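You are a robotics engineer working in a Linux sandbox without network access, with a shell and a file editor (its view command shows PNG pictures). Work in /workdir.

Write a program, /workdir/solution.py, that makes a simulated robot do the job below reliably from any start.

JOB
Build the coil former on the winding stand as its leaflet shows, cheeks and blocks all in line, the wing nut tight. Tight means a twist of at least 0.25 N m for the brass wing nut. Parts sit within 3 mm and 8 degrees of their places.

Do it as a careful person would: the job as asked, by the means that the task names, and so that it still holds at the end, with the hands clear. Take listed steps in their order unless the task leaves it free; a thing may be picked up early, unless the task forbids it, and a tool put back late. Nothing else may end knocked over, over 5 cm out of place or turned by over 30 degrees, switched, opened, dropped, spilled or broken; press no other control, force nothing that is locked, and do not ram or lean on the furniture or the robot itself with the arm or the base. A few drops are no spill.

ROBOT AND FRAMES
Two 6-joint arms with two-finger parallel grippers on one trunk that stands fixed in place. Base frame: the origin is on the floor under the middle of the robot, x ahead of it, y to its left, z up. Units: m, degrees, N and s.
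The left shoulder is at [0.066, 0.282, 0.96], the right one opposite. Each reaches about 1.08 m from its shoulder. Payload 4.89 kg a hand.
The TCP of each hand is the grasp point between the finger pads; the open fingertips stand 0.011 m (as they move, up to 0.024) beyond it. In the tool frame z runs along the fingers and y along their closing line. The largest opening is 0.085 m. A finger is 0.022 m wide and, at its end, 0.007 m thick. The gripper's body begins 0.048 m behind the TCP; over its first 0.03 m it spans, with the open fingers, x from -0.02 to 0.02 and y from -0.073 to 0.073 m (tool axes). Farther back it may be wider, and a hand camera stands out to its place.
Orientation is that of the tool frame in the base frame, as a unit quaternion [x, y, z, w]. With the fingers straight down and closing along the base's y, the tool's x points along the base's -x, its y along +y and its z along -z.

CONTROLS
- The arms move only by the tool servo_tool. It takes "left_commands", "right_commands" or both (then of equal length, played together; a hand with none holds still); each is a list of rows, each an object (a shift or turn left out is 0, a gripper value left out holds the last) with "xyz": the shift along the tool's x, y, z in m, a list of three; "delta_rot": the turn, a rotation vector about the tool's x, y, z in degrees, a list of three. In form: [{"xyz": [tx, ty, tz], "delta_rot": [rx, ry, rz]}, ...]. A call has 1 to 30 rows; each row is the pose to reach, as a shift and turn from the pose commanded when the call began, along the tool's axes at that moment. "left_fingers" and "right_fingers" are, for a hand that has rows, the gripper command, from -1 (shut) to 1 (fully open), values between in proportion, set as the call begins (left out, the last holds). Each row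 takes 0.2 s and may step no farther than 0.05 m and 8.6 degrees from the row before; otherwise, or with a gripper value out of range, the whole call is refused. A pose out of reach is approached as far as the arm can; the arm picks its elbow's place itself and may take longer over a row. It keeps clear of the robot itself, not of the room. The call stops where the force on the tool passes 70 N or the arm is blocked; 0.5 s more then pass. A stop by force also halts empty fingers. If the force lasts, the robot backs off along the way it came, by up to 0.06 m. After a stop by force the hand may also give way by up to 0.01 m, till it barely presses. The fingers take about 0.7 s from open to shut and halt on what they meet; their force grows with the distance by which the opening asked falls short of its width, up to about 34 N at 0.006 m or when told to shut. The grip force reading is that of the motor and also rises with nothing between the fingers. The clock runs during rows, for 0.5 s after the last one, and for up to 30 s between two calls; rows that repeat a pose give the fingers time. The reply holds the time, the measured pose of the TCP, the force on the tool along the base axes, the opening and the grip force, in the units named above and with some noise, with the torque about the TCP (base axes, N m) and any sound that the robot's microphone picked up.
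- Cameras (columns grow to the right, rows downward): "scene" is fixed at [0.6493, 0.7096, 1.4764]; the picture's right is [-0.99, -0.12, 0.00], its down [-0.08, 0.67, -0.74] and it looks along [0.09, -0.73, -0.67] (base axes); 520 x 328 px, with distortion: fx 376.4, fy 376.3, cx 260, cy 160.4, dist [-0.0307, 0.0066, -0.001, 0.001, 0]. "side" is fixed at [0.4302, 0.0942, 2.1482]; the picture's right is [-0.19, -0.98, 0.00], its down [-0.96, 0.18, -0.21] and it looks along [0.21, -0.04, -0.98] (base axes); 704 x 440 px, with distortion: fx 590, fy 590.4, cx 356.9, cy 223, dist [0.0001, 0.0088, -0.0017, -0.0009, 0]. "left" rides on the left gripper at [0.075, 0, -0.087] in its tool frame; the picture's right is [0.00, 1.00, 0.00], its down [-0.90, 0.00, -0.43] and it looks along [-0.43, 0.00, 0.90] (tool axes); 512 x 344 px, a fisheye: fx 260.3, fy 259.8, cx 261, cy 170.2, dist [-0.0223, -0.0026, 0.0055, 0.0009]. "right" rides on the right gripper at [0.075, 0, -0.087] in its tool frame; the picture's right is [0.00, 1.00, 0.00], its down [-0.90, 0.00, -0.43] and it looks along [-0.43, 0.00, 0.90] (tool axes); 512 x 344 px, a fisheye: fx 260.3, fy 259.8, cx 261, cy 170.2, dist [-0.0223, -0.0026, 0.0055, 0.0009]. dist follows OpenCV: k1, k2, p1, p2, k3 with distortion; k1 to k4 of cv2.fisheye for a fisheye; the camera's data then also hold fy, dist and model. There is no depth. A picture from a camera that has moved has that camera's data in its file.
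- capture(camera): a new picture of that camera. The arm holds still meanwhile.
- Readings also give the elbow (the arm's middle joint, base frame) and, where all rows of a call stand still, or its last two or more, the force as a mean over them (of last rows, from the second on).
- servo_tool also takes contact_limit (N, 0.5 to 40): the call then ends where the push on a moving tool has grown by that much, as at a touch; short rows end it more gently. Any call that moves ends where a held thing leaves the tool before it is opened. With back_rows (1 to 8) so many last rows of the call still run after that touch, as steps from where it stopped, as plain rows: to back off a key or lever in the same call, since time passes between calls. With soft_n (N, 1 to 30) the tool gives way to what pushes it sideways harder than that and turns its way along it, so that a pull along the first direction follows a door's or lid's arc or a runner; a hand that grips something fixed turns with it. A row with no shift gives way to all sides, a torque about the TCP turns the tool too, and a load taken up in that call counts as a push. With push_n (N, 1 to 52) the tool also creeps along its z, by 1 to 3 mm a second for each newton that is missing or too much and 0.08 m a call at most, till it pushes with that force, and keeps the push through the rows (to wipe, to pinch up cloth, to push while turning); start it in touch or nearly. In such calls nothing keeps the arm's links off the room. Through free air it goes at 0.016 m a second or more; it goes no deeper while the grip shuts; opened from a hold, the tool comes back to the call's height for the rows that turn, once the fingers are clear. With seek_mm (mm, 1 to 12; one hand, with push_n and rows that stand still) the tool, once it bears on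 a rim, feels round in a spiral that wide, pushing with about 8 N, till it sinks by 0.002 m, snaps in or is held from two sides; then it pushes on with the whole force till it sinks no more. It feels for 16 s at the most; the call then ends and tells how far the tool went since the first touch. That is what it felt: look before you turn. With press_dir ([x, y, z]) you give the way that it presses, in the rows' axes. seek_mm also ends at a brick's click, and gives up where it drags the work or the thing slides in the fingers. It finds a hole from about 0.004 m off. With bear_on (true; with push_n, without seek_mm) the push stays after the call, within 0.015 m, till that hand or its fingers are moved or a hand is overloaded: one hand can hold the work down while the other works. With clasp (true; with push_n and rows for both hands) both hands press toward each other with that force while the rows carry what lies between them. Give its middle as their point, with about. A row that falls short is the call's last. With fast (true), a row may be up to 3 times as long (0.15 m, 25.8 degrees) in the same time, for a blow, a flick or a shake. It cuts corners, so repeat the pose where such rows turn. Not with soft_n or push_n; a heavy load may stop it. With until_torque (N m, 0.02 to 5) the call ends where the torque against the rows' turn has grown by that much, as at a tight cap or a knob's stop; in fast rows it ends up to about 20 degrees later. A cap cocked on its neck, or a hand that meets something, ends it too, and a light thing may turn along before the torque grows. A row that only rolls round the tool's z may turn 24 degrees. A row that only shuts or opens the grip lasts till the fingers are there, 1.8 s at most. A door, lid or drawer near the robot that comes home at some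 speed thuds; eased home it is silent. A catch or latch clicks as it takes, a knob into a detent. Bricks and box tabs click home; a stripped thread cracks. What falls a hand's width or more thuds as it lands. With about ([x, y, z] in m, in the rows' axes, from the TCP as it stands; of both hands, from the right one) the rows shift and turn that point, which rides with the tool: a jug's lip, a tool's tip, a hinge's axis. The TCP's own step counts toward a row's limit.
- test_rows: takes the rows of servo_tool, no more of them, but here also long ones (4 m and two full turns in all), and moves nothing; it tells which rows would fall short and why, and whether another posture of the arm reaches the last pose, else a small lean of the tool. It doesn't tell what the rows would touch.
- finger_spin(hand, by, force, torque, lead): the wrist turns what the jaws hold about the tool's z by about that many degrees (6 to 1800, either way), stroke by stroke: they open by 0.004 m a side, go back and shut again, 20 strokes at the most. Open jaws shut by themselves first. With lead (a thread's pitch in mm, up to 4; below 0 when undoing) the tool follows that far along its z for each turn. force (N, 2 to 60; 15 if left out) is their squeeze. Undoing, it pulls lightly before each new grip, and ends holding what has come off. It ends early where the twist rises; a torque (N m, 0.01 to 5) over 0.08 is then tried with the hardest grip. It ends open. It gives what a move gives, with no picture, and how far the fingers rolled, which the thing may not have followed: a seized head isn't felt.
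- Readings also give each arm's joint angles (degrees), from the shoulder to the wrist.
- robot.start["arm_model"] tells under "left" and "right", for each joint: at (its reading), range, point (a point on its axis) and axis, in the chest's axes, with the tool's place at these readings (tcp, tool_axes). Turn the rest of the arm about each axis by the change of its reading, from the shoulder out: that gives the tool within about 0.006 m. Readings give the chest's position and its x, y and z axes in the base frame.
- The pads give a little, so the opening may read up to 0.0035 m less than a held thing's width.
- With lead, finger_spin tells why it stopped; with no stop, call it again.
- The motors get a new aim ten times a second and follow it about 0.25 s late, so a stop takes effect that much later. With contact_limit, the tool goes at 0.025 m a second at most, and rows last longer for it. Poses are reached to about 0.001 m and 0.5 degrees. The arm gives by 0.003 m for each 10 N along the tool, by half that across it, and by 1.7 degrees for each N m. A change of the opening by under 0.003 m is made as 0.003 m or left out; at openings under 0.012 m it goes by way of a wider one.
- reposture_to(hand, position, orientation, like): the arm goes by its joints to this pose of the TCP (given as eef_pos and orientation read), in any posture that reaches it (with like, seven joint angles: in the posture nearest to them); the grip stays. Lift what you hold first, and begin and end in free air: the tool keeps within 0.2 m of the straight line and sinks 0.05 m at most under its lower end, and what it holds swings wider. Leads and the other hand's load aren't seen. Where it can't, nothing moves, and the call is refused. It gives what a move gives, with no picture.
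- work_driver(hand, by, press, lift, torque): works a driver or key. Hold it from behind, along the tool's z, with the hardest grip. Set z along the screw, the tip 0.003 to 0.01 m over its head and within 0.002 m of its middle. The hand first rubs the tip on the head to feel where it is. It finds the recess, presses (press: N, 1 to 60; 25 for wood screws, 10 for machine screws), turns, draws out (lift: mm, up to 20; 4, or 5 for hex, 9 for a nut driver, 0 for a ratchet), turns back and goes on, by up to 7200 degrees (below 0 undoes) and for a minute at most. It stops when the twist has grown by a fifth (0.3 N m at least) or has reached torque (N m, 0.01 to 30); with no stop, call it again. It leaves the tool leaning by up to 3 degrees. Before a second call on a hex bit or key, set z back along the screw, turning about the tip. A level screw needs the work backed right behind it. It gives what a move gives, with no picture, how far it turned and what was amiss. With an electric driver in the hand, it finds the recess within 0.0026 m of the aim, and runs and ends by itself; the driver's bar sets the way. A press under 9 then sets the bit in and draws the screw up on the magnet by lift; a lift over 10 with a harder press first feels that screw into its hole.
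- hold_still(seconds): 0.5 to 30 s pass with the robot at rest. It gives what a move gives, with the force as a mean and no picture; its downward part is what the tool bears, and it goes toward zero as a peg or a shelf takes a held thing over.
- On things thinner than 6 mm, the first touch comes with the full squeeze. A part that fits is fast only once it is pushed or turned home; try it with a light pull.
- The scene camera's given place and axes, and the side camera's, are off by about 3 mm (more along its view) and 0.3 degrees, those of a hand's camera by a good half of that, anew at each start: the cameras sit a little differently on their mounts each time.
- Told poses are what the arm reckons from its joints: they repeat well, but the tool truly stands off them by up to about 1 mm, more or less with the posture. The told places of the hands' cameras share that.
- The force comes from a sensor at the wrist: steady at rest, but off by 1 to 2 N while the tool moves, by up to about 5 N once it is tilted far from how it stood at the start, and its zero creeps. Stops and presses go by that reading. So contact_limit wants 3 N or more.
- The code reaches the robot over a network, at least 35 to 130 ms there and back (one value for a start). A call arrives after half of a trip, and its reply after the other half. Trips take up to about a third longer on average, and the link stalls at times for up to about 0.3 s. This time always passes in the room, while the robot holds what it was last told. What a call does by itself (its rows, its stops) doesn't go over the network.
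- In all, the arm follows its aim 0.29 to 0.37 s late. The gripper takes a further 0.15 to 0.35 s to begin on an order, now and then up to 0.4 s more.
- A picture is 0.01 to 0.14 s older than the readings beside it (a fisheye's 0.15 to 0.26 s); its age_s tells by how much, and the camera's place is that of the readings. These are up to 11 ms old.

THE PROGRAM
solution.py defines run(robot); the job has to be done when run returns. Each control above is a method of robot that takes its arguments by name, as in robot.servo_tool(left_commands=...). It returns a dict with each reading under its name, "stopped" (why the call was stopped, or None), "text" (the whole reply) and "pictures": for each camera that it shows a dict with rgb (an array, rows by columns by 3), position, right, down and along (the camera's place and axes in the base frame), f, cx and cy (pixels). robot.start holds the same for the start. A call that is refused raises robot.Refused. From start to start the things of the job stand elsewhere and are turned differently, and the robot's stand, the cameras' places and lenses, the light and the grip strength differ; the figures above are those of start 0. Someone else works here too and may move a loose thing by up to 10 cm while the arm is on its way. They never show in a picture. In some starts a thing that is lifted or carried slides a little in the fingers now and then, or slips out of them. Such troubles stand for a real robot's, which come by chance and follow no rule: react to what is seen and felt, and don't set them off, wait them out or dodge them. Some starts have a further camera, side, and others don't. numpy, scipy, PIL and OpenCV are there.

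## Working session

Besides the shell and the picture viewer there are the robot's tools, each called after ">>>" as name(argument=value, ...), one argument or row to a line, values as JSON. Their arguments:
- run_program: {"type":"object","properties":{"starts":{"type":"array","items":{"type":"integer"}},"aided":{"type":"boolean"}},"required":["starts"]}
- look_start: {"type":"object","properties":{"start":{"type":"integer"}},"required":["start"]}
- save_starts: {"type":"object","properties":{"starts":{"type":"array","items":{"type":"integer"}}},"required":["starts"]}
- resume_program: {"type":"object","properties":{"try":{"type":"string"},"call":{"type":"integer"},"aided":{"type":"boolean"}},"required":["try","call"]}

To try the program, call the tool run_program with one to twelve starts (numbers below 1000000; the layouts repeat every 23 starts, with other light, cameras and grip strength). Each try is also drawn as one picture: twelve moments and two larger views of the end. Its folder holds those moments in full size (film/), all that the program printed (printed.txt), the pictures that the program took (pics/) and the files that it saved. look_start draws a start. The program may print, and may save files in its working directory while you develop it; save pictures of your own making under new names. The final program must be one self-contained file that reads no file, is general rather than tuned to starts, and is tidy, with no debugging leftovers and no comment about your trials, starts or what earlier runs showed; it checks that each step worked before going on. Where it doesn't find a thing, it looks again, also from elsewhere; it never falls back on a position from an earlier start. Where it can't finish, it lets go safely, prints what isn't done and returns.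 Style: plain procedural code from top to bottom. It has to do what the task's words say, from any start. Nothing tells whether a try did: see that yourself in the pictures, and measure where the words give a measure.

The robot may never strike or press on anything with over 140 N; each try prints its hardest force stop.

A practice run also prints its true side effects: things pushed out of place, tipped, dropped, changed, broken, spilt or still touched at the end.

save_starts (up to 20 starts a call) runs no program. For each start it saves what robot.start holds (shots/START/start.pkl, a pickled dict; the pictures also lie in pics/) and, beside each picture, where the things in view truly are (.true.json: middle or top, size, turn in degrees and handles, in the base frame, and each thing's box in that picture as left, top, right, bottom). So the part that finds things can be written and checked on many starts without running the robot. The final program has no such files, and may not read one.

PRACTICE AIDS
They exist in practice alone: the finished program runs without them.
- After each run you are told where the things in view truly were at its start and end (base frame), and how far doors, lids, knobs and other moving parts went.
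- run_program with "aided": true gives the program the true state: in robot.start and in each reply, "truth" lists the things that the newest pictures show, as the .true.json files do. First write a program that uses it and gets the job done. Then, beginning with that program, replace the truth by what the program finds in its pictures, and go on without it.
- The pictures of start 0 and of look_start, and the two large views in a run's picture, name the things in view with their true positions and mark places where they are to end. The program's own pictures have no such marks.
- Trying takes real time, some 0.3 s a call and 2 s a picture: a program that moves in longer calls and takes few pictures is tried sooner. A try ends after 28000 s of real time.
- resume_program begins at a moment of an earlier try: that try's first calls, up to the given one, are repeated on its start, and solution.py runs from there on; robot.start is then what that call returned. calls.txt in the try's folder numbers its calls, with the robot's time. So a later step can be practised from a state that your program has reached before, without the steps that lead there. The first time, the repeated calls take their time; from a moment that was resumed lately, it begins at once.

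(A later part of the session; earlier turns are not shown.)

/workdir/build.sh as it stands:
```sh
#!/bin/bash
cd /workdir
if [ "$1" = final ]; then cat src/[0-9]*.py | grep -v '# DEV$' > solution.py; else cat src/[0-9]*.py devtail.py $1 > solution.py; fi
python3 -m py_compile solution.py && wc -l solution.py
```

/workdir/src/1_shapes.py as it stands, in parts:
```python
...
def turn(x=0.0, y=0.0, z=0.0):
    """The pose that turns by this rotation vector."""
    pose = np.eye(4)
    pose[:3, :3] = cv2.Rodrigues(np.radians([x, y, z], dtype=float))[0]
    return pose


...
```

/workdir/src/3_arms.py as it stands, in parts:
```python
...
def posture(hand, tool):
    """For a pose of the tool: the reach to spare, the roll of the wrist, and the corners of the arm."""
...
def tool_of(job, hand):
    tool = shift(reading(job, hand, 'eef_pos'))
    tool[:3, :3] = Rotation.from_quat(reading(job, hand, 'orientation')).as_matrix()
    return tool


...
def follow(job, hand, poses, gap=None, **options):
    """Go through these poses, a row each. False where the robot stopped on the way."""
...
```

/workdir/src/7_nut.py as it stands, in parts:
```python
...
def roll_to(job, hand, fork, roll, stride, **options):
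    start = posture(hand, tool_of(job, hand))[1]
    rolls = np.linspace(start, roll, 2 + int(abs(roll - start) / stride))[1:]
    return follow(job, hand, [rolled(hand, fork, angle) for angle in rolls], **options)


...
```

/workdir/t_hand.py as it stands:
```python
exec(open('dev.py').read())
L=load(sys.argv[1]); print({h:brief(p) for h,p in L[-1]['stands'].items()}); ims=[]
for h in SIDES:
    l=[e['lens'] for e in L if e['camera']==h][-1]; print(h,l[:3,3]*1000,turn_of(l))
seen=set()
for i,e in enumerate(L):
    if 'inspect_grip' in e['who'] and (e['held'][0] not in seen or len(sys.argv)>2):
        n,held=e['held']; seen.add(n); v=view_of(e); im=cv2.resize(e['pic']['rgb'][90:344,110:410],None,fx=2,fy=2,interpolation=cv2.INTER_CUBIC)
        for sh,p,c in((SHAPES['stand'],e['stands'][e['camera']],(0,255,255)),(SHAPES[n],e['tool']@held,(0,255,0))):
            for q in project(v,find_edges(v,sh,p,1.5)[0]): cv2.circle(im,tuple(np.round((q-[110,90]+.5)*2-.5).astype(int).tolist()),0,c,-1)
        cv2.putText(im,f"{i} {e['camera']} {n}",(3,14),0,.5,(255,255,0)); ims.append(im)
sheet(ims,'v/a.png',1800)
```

```bash
cd /workdir && sed -n '/mount(collar)/,$p' runs/012_start0/trace.txt | cut -c1-250 | grep -v "set_gap\|feel_to"; ls runs/012_start0; python3 t_hand.py 012_start0
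```

```text
mount(collar) @153 -> None
best_grip(wing nut) @153 -> [right, <[ 800.4 -300.   754.6] yaw -166.2 tilt 140.0>, 0.0720]
   [look 36 call 156] right ['f', 'pick', 'approach']
recheck(wing nut) @156 -> False
   [look 37 call 158] right ['f', 'relocate', 'look_at']
recheck(wing nut) @158 -> True
relocate(wing nut) @158 -> None
pick(wing nut) @158 -> None
best_grip(wing nut) @158 -> [right, <[ 756.3 -350.3  754.6] yaw 165.8 tilt 140.0>, 0.0720]
   [look 38 call 160] right ['f', 'pick', 'approach']
recheck(wing nut) @160 -> True
best_grip(wing nut) @160 -> [right, <[ 754.6 -350.7  754.6] yaw 166.1 tilt 140.0>, 0.0720]
   [call 162] t 386.8 right 9 [0.7549, -0.3507, 0.7542] F [-1.2, 0.7, -1.8] T [-0.1, -0.26, -0.06] gap 0.0724 0.1 j7 8.2 
   [call 163] t 389.1 right 3 [0.7549, -0.3507, 0.7545] F [-1.4, 0.8, -1.4] T [-0.14, -0.27, -0.07] gap 0.0537 33.9 j7 8.4 
pick(wing nut) @164 -> right
   [look 39 call 166] right ['thread_on', 'f', 'inspect_grip']
inspect_grip(right) @166 -> True
   [call 167] t 398.6 right 1 [0.8532, -0.0076, 0.8805] F [-0.7, -0.7, -1.3] T [0.07, 0.08, -0.13] gap 0.0537 33.8 j7 61.0 
   [call 168] t 400.6 right 9 [0.8532, -0.0091, 0.875] F [-0.4, -0.8, -0.7] T [0.08, 0.06, -0.03] gap 0.0537 34.1 j7 60.4 stopped in row 7 (right hand): the force on the tool changed by as much as was asked; the commanded pose now lies on the row's l
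thread_on(right) @168 -> True
   [call 169] t 402.3 right 3 [0.8541, -0.008, 0.8749] F [-0.5, -0.7, -0.6] T [0.08, 0.1, -0.1] gap 0.0683 0.0 j7 60.6 
mount(wing nut) @170 -> None
   [call 171] t 409.5 right 25 [0.8474, 0.0077, 0.9235] F [-0.1, 0.1, -0.4] T [-0.02, -0.03, 0.01] gap 0.0683 0.0 j7 9.5 
   [look 40 call 172] right ['run', 'f', 'tighten']
   [call 173] t 412.7 right 12 [0.8512, 0.0099, 0.8869] F [-0.1, 0.1, 0.3] T [0.0, -0.02, 0.02] gap 0.0683 0.0 j7 9.7 
   [call 174] t 414.6 right 3 [0.8512, 0.01, 0.887] F [-0.3, 0.1, 0.3] T [0.0, -0.04, 0.01] gap 0.0292 0.0 j7 9.7 
   [call 175] t 416.5 right 6 [0.8502, 0.0094, 0.8874] F [-0.4, 0.1, -0.8] T [-0.06, -0.06, 0.03] gap 0.0296 1.0 j7 114.8 
   [call 176] t 417.4 right 1 [0.8506, 0.0108, 0.8885] F [-0.3, 0.3, 0.0] T [-0.03, -0.05, 0.0] gap 0.0292 0.1 j7 104.8 
   [call 177] t 419.3 right 3 [0.8505, 0.0107, 0.8881] F [-0.2, 0.0, -0.4] T [0.0, -0.03, 0.0] gap 0.0683 0.0 j7 105.0 
   [call 178] t 422.2 right 11 [0.8505, 0.0096, 0.8875] F [-0.2, 0.3, -0.3] T [-0.03, -0.03, -0.01] gap 0.0683 0.1 j7 -107.0 
   [call 179] t 424.1 right 3 [0.8504, 0.0097, 0.8877] F [-0.4, 0.0, -0.3] T [0.0, -0.05, 0.0] gap 0.0292 0.1 j7 -107.0 
   [call 180] t 427.7 right 12 [0.8506, 0.0091, 0.8877] F [-0.4, -1.1, 0.1] T [-0.05, -0.01, 0.03] gap 0.0296 0.6 j7 115.1 
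   [call 181] t 428.6 right 1 [0.8503, 0.0104, 0.8879] F [-0.3, 0.2, -0.8] T [-0.02, -0.07, 0.01] gap 0.0292 0.2 j7 105.0 
   [call 182] t 430.5 right 3 [0.8503, 0.0103, 0.8878] F [-0.3, 0.0, -0.7] T [0.0, -0.06, 0.0] gap 0.0683 0.1 j7 105.0 
   [call 183] t 433.5 right 11 [0.8508, 0.01, 0.8872] F [-0.3, 0.4, -0.5] T [-0.06, -0.05, 0.0] gap 0.0683 0.0 j7 -107.1 
   [call 184] t 435.4 right 3 [0.8506, 0.01, 0.887] F [0.1, 0.2, -0.3] T [-0.04, 0.01, 0.01] gap 0.0292 0.0 j7 -107.1 
   [call 185] t 438.5 right 12 [0.8504, 0.0093, 0.8867] F [-0.3, -0.2, -0.6] T [-0.05, -0.04, 0.04] gap 0.0296 1.3 j7 114.8 
   [call 186] t 439.4 right 1 [0.8505, 0.0106, 0.8872] F [-0.3, 0.3, -0.5] T [-0.03, -0.05, -0.01] gap 0.0292 0.0 j7 104.9 
   [call 187] t 441.3 right 3 [0.8506, 0.0094, 0.8871] F [-0.4, 0.1, -0.2] T [-0.02, -0.06, 0.0] gap 0.0683 0.1 j7 104.9 
   [call 188] t 444.2 right 11 [0.8501, 0.0105, 0.8868] F [-0.2, 0.1, -0.6] T [-0.01, -0.04, 0.0] gap 0.0683 0.0 j7 -107.1 
   [call 189] t 446.1 right 3 [0.8502, 0.0104, 0.8867] F [-0.4, 0.0, -0.5] T [0.01, -0.05, 0.0] gap 0.0292 0.0 j7 -107.0 
   [call 190] t 450.1 right 12 [0.8508, 0.0099, 0.8859] F [-2.4, -0.4, -0.8] T [-0.05, 0.05, 0.03] gap 0.0296 1.5 j7 115.4 
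   [call 191] t 451.0 right 1 [0.8509, 0.01, 0.8861] F [0.0, 0.4, -0.5] T [-0.03, 0.0, 0.0] gap 0.0292 0.2 j7 104.7 
   [call 192] t 453.0 right 3 [0.8509, 0.01, 0.886] F [-0.1, 0.1, -0.5] T [-0.01, -0.01, 0.0] gap 0.0683 0.0 j7 104.7 
   [call 193] t 456.1 right 11 [0.8504, 0.0093, 0.8862] F [-0.1, 0.5, -1.0] T [-0.08, -0.03, 0.02] gap 0.0683 0.1 j7 -107.0 
   [call 194] t 457.9 right 3 [0.8505, 0.0093, 0.8863] F [-0.1, 0.1, -0.8] T [-0.01, -0.01, 0.0] gap 0.0292 0.0 j7 -107.0 
   [call 195] t 461.1 right 12 [0.8497, 0.01, 0.885] F [-1.2, -1.9, -0.6] T [-0.04, -0.03, 0.04] gap 0.0292 0.5 j7 115.3 
   [call 196] t 462.0 right 1 [0.8506, 0.0096, 0.8857] F [-0.7, 0.1, -0.9] T [-0.01, -0.11, 0.0] gap 0.0292 0.0 j7 104.8 
   [call 197] t 463.7 right 3 [0.8504, 0.0097, 0.8854] F [0.0, 0.0, -0.7] T [0.0, 0.0, -0.01] gap 0.0683 0.1 j7 104.8 
   [call 198] t 466.6 right 11 [0.8515, 0.0101, 0.8849] F [-0.5, 0.0, -0.7] T [0.01, -0.09, 0.0] gap 0.0683 0.1 j7 -107.1 
   [call 199] t 468.5 right 3 [0.8513, 0.0101, 0.8851] F [-0.6, 0.1, -0.8] T [-0.01, -0.09, 0.0] gap 0.0292 0.1 j7 -107.0 
   [call 200] t 472.0 right 12 [0.8503, 0.0094, 0.8845] F [-0.1, 0.1, -1.6] T [-0.01, -0.04, 0.04] gap 0.0296 0.5 j7 115.2 
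   [call 201] t 472.9 right 1 [0.8509, 0.01, 0.885] F [0.0, -0.1, -0.3] T [0.02, 0.0, 0.0] gap 0.0292 0.3 j7 105.2 
   [call 202] t 474.8 right 3 [0.851, 0.0097, 0.8849] F [0.1, 0.2, -0.4] T [-0.03, 0.02, 0.0] gap 0.0683 0.1 j7 105.2 
   [call 203] t 477.7 right 11 [0.8496, 0.0105, 0.884] F [-0.2, -0.1, -0.6] T [0.01, -0.03, 0.0] gap 0.0683 0.0 j7 -107.4 
   [call 204] t 479.6 right 3 [0.8497, 0.0102, 0.884] F [0.1, 0.2, -0.4] T [-0.04, 0.02, -0.01] gap 0.0292 0.1 j7 -107.5 
   [call 205] t 482.7 right 12 [0.8506, 0.0093, 0.8837] F [-1.1, -1.6, -0.2] T [-0.1, 0.01, 0.03] gap 0.0292 0.2 j7 115.4 
   [call 206] t 483.8 right 1 [0.8508, 0.0097, 0.8841] F [0.1, 0.4, -0.4] T [-0.05, 0.01, -0.01] gap 0.0292 0.1 j7 104.7 
   [call 207] t 485.7 right 3 [0.851, 0.0102, 0.8842] F [-0.2, 0.3, -0.3] T [-0.04, -0.03, -0.01] gap 0.068 0.0 j7 104.8 
   [call 208] t 488.6 right 11 [0.8505, 0.0094, 0.8835] F [0.0, 0.2, -0.8] T [-0.03, 0.0, 0.0] gap 0.0683 0.2 j7 -107.1 
   [call 209] t 490.5 right 3 [0.8504, 0.0095, 0.8836] F [-0.3, 0.1, -1.0] T [0.0, -0.04, 0.0] gap 0.0292 0.1 j7 -107.0 
   [call 210] t 494.5 right 12 [0.8502, 0.0099, 0.883] F [-1.4, -1.9, -0.7] T [-0.04, -0.06, 0.03] gap 0.0292 0.7 j7 115.0 
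   [call 211] t 495.4 right 1 [0.8507, 0.0103, 0.8844] F [0.0, -0.1, -0.5] T [0.02, -0.01, -0.01] gap 0.0292 0.1 j7 105.3 
   [call 212] t 497.3 right 3 [0.8507, 0.0104, 0.8829] F [-0.2, 0.0, -0.3] T [0.0, -0.04, 0.0] gap 0.0683 0.1 j7 105.3 
   [call 213] t 500.3 right 11 [0.8505, 0.009, 0.8832] F [-0.4, -0.3, -1.0] T [0.05, -0.06, -0.01] gap 0.0683 0.0 j7 -107.1 
   [call 214] t 502.2 right 3 [0.8506, 0.009, 0.8835] F [-0.8, 0.1, -0.3] T [-0.01, -0.1, 0.0] gap 0.0292 0.0 j7 -107.2 
   [call 215] t 505.3 right 12 [0.8506, 0.0104, 0.8825] F [-0.6, -1.2, -0.2] T [0.01, -0.01, 0.01] gap 0.0292 0.0 j7 115.3 
   [call 216] t 506.3 right 1 [0.8505, 0.0091, 0.8816] F [-0.2, 0.2, -0.3] T [-0.02, -0.03, 0.01] gap 0.0292 0.0 j7 104.8 
   [call 217] t 508.2 right 3 [0.8504, 0.0092, 0.8816] F [-0.2, -0.1, -0.5] T [0.01, -0.05, 0.02] gap 0.068 0.1 j7 104.8 
   [call 218] t 511.1 right 11 [0.8502, 0.0102, 0.8826] F [-0.5, 0.0, -0.9] T [0.0, -0.08, 0.0] gap 0.0683 0.1 j7 -107.2 
   [call 219] t 513.0 right 3 [0.8502, 0.0102, 0.8826] F [-0.4, -0.2, -0.8] T [0.04, -0.06, 0.0] gap 0.0292 0.0 j7 -107.1 
   [call 220] t 516.2 right 12 [0.8504, 0.0096, 0.8812] F [-1.0, -1.2, -0.5] T [0.01, -0.01, 0.03] gap 0.0292 0.8 j7 115.1 
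   [call 221] t 517.1 right 1 [0.8511, 0.01, 0.8814] F [-0.2, -0.2, -0.7] T [0.04, -0.02, 0.01] gap 0.0292 0.1 j7 104.9 
   [call 222] t 519.0 right 3 [0.851, 0.0101, 0.8813] F [-0.5, -0.1, -0.7] T [0.03, -0.07, 0.0] gap 0.068 0.0 j7 104.9 
   [call 223] t 521.9 right 11 [0.8507, 0.01, 0.8817] F [-0.1, -0.2, -0.4] T [0.03, -0.02, -0.02] gap 0.068 0.1 j7 -107.1 
   [call 224] t 523.8 right 3 [0.8508, 0.01, 0.8818] F [-0.1, -0.3, -0.4] T [0.04, -0.02, -0.01] gap 0.0292 0.0 j7 -107.0 
   [call 225] t 527.7 right 12 [0.8502, 0.009, 0.8809] F [-0.9, -0.3, -1.3] T [-0.06, -0.06, 0.02] gap 0.0292 0.1 j7 115.0 
   [call 226] t 528.6 right 1 [0.8502, 0.0103, 0.8813] F [0.0, -0.1, -0.4] T [0.03, 0.0, -0.01] gap 0.0292 0.0 j7 105.1 
   [call 227] t 530.5 right 3 [0.8502, 0.0104, 0.8813] F [0.0, 0.0, -0.3] T [0.02, -0.01, -0.01] gap 0.0683 0.0 j7 105.2 
   [call 228] t 533.4 right 11 [0.8502, 0.0094, 0.881] F [-0.2, 0.4, -0.2] T [-0.06, -0.02, 0.0] gap 0.0683 0.0 j7 -107.3 
   [call 229] t 535.3 right 3 [0.8505, 0.0094, 0.88] F [-0.3, -0.1, -0.2] T [0.01, -0.04, 0.0] gap 0.0292 0.1 j7 -107.3 
   [call 230] t 542.0 right 30 [0.8505, 0.0104, 0.8802] F [-1.4, -1.0, -0.5] T [0.0, -0.01, 0.03] gap 0.0292 0.5 j7 -47.7 
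   [call 231] t 548.7 right 30 [0.8507, 0.0094, 0.8801] F [-0.6, 1.0, -1.0] T [-0.01, -0.03, 0.02] gap 0.0292 0.3 j7 11.7 
   [call 232] t 555.4 right 30 [0.8504, 0.0094, 0.8799] F [0.5, -0.1, -1.0] T [0.0, -0.06, 0.03] gap 0.0296 1.0 j7 71.5 
   [call 233] t 560.5 right 22 [0.8502, 0.0095, 0.8798] F [-1.8, -1.5, -1.1] T [0.01, -0.02, 0.02] gap 0.0296 0.6 j7 115.4 
   [call 234] t 561.5 right 1 [0.8516, 0.0103, 0.8799] F [-0.3, 0.3, -0.6] T [-0.02, -0.05, 0.0] gap 0.0292 0.1 j7 104.9 
   [call 235] t 563.4 right 3 [0.851, 0.0098, 0.8803] F [-0.4, 0.1, -0.7] T [-0.02, -0.07, -0.01] gap 0.0683 0.1 j7 104.9 
   [call 236] t 566.4 right 11 [0.851, 0.0095, 0.88] F [-0.3, -0.1, -0.5] T [0.02, -0.04, 0.0] gap 0.0683 0.0 j7 -107.2 
   [call 237] t 568.3 right 3 [0.8509, 0.0096, 0.8802] F [-0.5, -0.1, -0.5] T [0.02, -0.07, -0.01] gap 0.0292 0.0 j7 -107.1 
   [call 238] t 575.0 right 30 [0.8498, 0.01, 0.879] F [-0.6, -0.1, -0.3] T [0.02, -0.03, 0.02] gap 0.0296 0.7 j7 -47.8 
   [call 239] t 581.8 right 30 [0.8508, 0.0104, 0.8798] F [0.1, -0.1, -0.8] T [0.01, -0.02, 0.03] gap 0.0296 0.3 j7 12.0 
   [call 240] t 588.0 right 30 [0.8506, 0.0096, 0.879] F [0.1, -0.1, -0.6] T [-0.02, -0.04, 0.02] gap 0.0296 0.9 j7 63.7 stopped in row 29 (right hand): the torque grew by the amount asked; the commanded pose is now the measured one
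   [call 241] t 589.3 right 3 [0.8506, 0.0096, 0.879] F [0.0, 0.1, -0.8] T [-0.02, -0.04, 0.13] gap 0.0299 2.7 j7 64.7 
   [call 242] t 591.4 right 3 [0.8505, 0.0096, 0.8791] F [-0.1, 0.0, -0.6] T [0.02, -0.02, -0.01] gap 0.0316 0.0 j7 66.1 
   [call 243] t 592.7 right 3 [0.8504, 0.0096, 0.8792] F [0.0, -0.5, -0.8] T [0.03, -0.01, 0.04] gap 0.0289 0.7 j7 67.0 
   [call 244] t 594.0 right 3 [0.8504, 0.0096, 0.8792] F [-0.2, 0.0, -0.3] T [-0.04, 0.0, 0.16] gap 0.0292 1.9 j7 67.7 
   [call 245] t 595.4 right 3 [0.8504, 0.0096, 0.8791] F [0.6, -0.2, -1.0] T [0.03, 0.07, 0.25] gap 0.0299 3.2 j7 68.4 
   [call 246] t 596.7 right 3 [0.8504, 0.0096, 0.8791] F [0.6, -0.4, -1.2] T [0.05, 0.03, 0.4] gap 0.0303 4.5 j7 69.2 
tighten() @246 -> None
calls.txt
film
film.png
job_112.pkl
job_126.pkl
job_139.pkl
job_153.pkl
job_170.pkl
job_40.pkl
job_54.pkl
job_70.pkl
job_84.pkl
job_99.pkl
log.pkl
pics
printed.txt
solution.py
trace.txt
{'left': '<[850.1   9.6 730.1] yaw 90.1 tilt 0.1>', 'right': '<[850.5   9.7 730. ] yaw 90.3 tilt 0.1>'}
left [ 0.72 -1.97 -1.25] [-0.34  0.05  0.08]
right [ 0.85  0.98 -1.14] [-0.13 -0.11  0.31]
```

View /workdir/runs/012_start0/film.png

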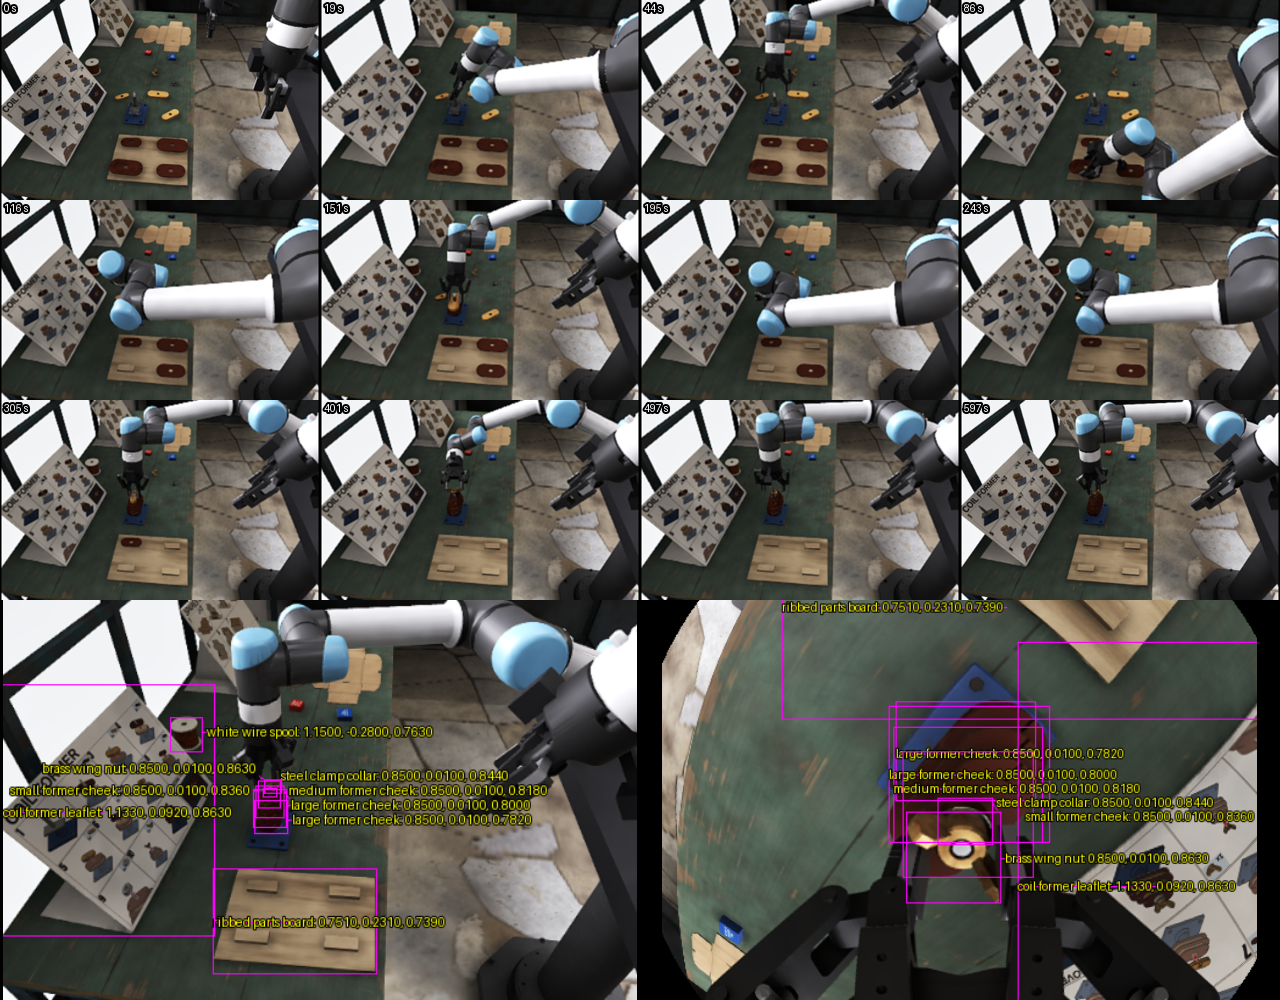

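```bash
cd /workdir && cat > x1.py <<'E'
def _run(robot):
    job = {'robot': robot, 'readings': dict(robot.start)}
    h = 'right'
    def truth():
        return [(t['centre'], t['yaw']) for t in robot.capture(camera='right')['truth'] if 'nut' in t['name']]
    def step(a):
        follow(job, h, [tool_of(job, h) @ turn(z=a)] * 3)
        r = job['readings']; T = r['right_ft_torque'][2]
        print('j7', r['right_joint angles'][-1], 'T', T, 'gap', r['right_finger_gap'], r['right_grip_force'], [l for l in r['text'].split('\n') if 'sound' in l or 'hear' in l])
        return T
    print(truth())
    for i in range(4):
        if step(0.7) > 0.5: break
    print(truth())
    fork = tool_of(job, h); r = posture(h, fork)[1]
    roll_to(job, h, fork, r - 60, 20)
    roll_to(job, h, fork, r - 100, 0.5, until_torque=0.08)
    print('undo', job['readings']['stopped'], truth())
    for i in range(16): step(-0.7)
    print(truth())
    roll_to(job, h, fork, r - 40, 20)
    roll_to(job, h, fork, r + 20, 1, until_torque=0.1)
    print('again', job['readings']['stopped'], truth())
    for i in range(22):
        if step(1) > 1.2: break
    print(truth())
E
./build.sh x1.py
```

```text
1209 solution.py
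```

>>> resume_program(
  try="012_start0",
  call=246,
  aided=true,
)

```text
start 0: the program ran to its end; ended at 681 s after 50 calls; force stops 0; side effects: cf nut is still touched; picture: runs/013_start0/film.png
truly, at the start (base frame, m): large former cheek middle [0.828, 0.29, 0.75], turned 1.0 degrees; large former block middle [0.769, -0.127, 0.736], turned 180.0 degrees; large former cheek middle [0.673, 0.173, 0.75], turned 3.0 degrees; medium former block middle [0.697, 0.002, 0.736], turned 42.0 degrees; medium former cheek middle [0.669, 0.283, 0.75], turned 5.0 degrees; small former block middle [0.94, -0.088, 0.736], turned -147.0 degrees; small former cheek middle [0.833, 0.18, 0.75], turned 7.0 degrees; steel clamp collar middle [0.695, -0.225, 0.735], turned -35.0 degrees; brass wing nut middle [0.81, -0.296, 0.742], turned -75.0 degrees; blue bearing carton middle [0.73, -0.47, 0.738], turned -82.0 degrees
truly, at the end (base frame, m): large former cheek middle [0.85, 0.01, 0.782], turned -90.0 degrees; large former block middle [0.85, 0.01, 0.791], turned 90.0 degrees; large former cheek middle [0.85, 0.01, 0.8], turned 90.0 degrees; medium former block middle [0.85, 0.01, 0.809], turned -90.0 degrees; medium former cheek middle [0.85, 0.01, 0.818], turned 90.0 degrees; small former block middle [0.85, 0.009, 0.827], turned -90.0 degrees; small former cheek middle [0.85, 0.01, 0.836], turned 90.0 degrees; steel clamp collar middle [0.85, 0.01, 0.844], turned -24.0 degrees; brass wing nut middle [0.85, 0.01, 0.863], turned 158.0 degrees; ribbed parts board middle [0.751, 0.231, 0.739], turned -87.0 degrees; coil former leaflet middle [1.133, 0.092, 0.863], turned -93.0 degrees; white wire spool middle [1.15, -0.28, 0.763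], turned -90.0 degrees
truly, parts that move: brown spares mailer left inner wall turns from 90 (shut) to 0 (open) degrees: -0 at the start, -0 to -0 on the way, -0 at the end; brown spares mailer left wall top turns from 90 (shut) to 0 (open) degrees: -0 at the start, -0 to -0 on the way, -0 at the end; brown spares mailer left outer wall turns from 90 (shut) to 0 (open) degrees: -0 at the start, -0 to -0 on the way, -0 at the end; brown spares mailer left front ear turns from 90 (shut) to 0 (open) degrees: -0 at the start, -0 to -0 on the way, -0 at the end; brown spares mailer left back ear turns from 90 (shut) to 0 (open) degrees: 0 at the start, 0 to 0 on the way, 0 at the end
[([0.85, 0.01, 0.863], 176.0)]
j7 69.9 T 0.47 gap 0.0303 4.6 []
j7 70.6 T 0.47 gap 0.0303 5.1 []
j7 71.2 T 0.49 gap 0.0303 5.4 []
j7 71.8 T 0.56 gap 0.0258 19.9 []
[([0.85, 0.01, 0.863], 168.0)]
undo stopped in row 3 (right hand): the torque grew by the amount asked; the commanded pose is now the measured one [([0.85, 0.01, 0.863], 168.0)]
j7 11.6 T -0.01 gap 0.0289 0.1 []
j7 10.7 T 0.01 gap 0.0289 0.0 []
j7 10.2 T 0.0 gap 0.0289 0.0 []
j7 9.3 T -0.02 gap 0.0289 0.1 []
j7 8.8 T -0.01 gap 0.0289 0.1 []
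j7 8.1 T -0.01 gap 0.0289 0.1 []
j7 7.2 T -0.02 gap 0.0289 0.1 []
j7 6.7 T -0.01 gap 0.0289 0.2 []
j7 5.8 T -0.02 gap 0.0289 0.0 []
j7 5.3 T -0.01 gap 0.0289 0.1 []
j7 4.6 T -0.01 gap 0.0289 0.1 []
j7 3.7 T -0.01 gap 0.0289 0.0 []
j7 3.1 T -0.01 gap 0.0289 0.1 []
j7 2.6 T -0.01 gap 0.0289 0.1 []
j7 1.6 T -0.02 gap 0.0289 0.1 []
j7 1.1 T -0.01 gap 0.0289 0.2 []
[([0.85, 0.01, 0.863], 168.0)]
again stopped in row 17 (right hand): the torque grew by the amount asked; the commanded pose is now the measured one [([0.85, 0.01, 0.863], 168.0)]
j7 76.8 T 0.18 gap 0.0299 2.8 []
j7 77.4 T 0.33 gap 0.0303 3.3 []
j7 78.0 T 0.62 gap 0.0303 18.6 []
j7 78.5 T 0.8 gap 0.0303 17.9 []
j7 79.7 T 0.85 gap 0.0303 18.4 []
j7 81.6 T 0.93 gap 0.0296 28.3 []
j7 82.3 T -0.01 gap 0.0384 0.5 []
j7 82.7 T 0.58 gap 0.0303 17.6 []
j7 84.5 T 0.0 gap 0.0364 2.3 []
j7 84.3 T 0.66 gap 0.0309 19.7 []
j7 84.8 T 0.9 gap 0.0309 18.8 []
j7 85.5 T 1.0 gap 0.0309 18.9 []
j7 86.8 T 1.08 gap 0.0309 18.7 []
j7 87.4 T 1.09 gap 0.0309 19.4 []
j7 88.6 T 1.14 gap 0.0309 20.0 []
j7 89.3 T 1.21 gap 0.0313 19.5 []
[([0.85, 0.01, 0.863], 158.0)]
calls 50 looks 0 real 126 cpu 0
```

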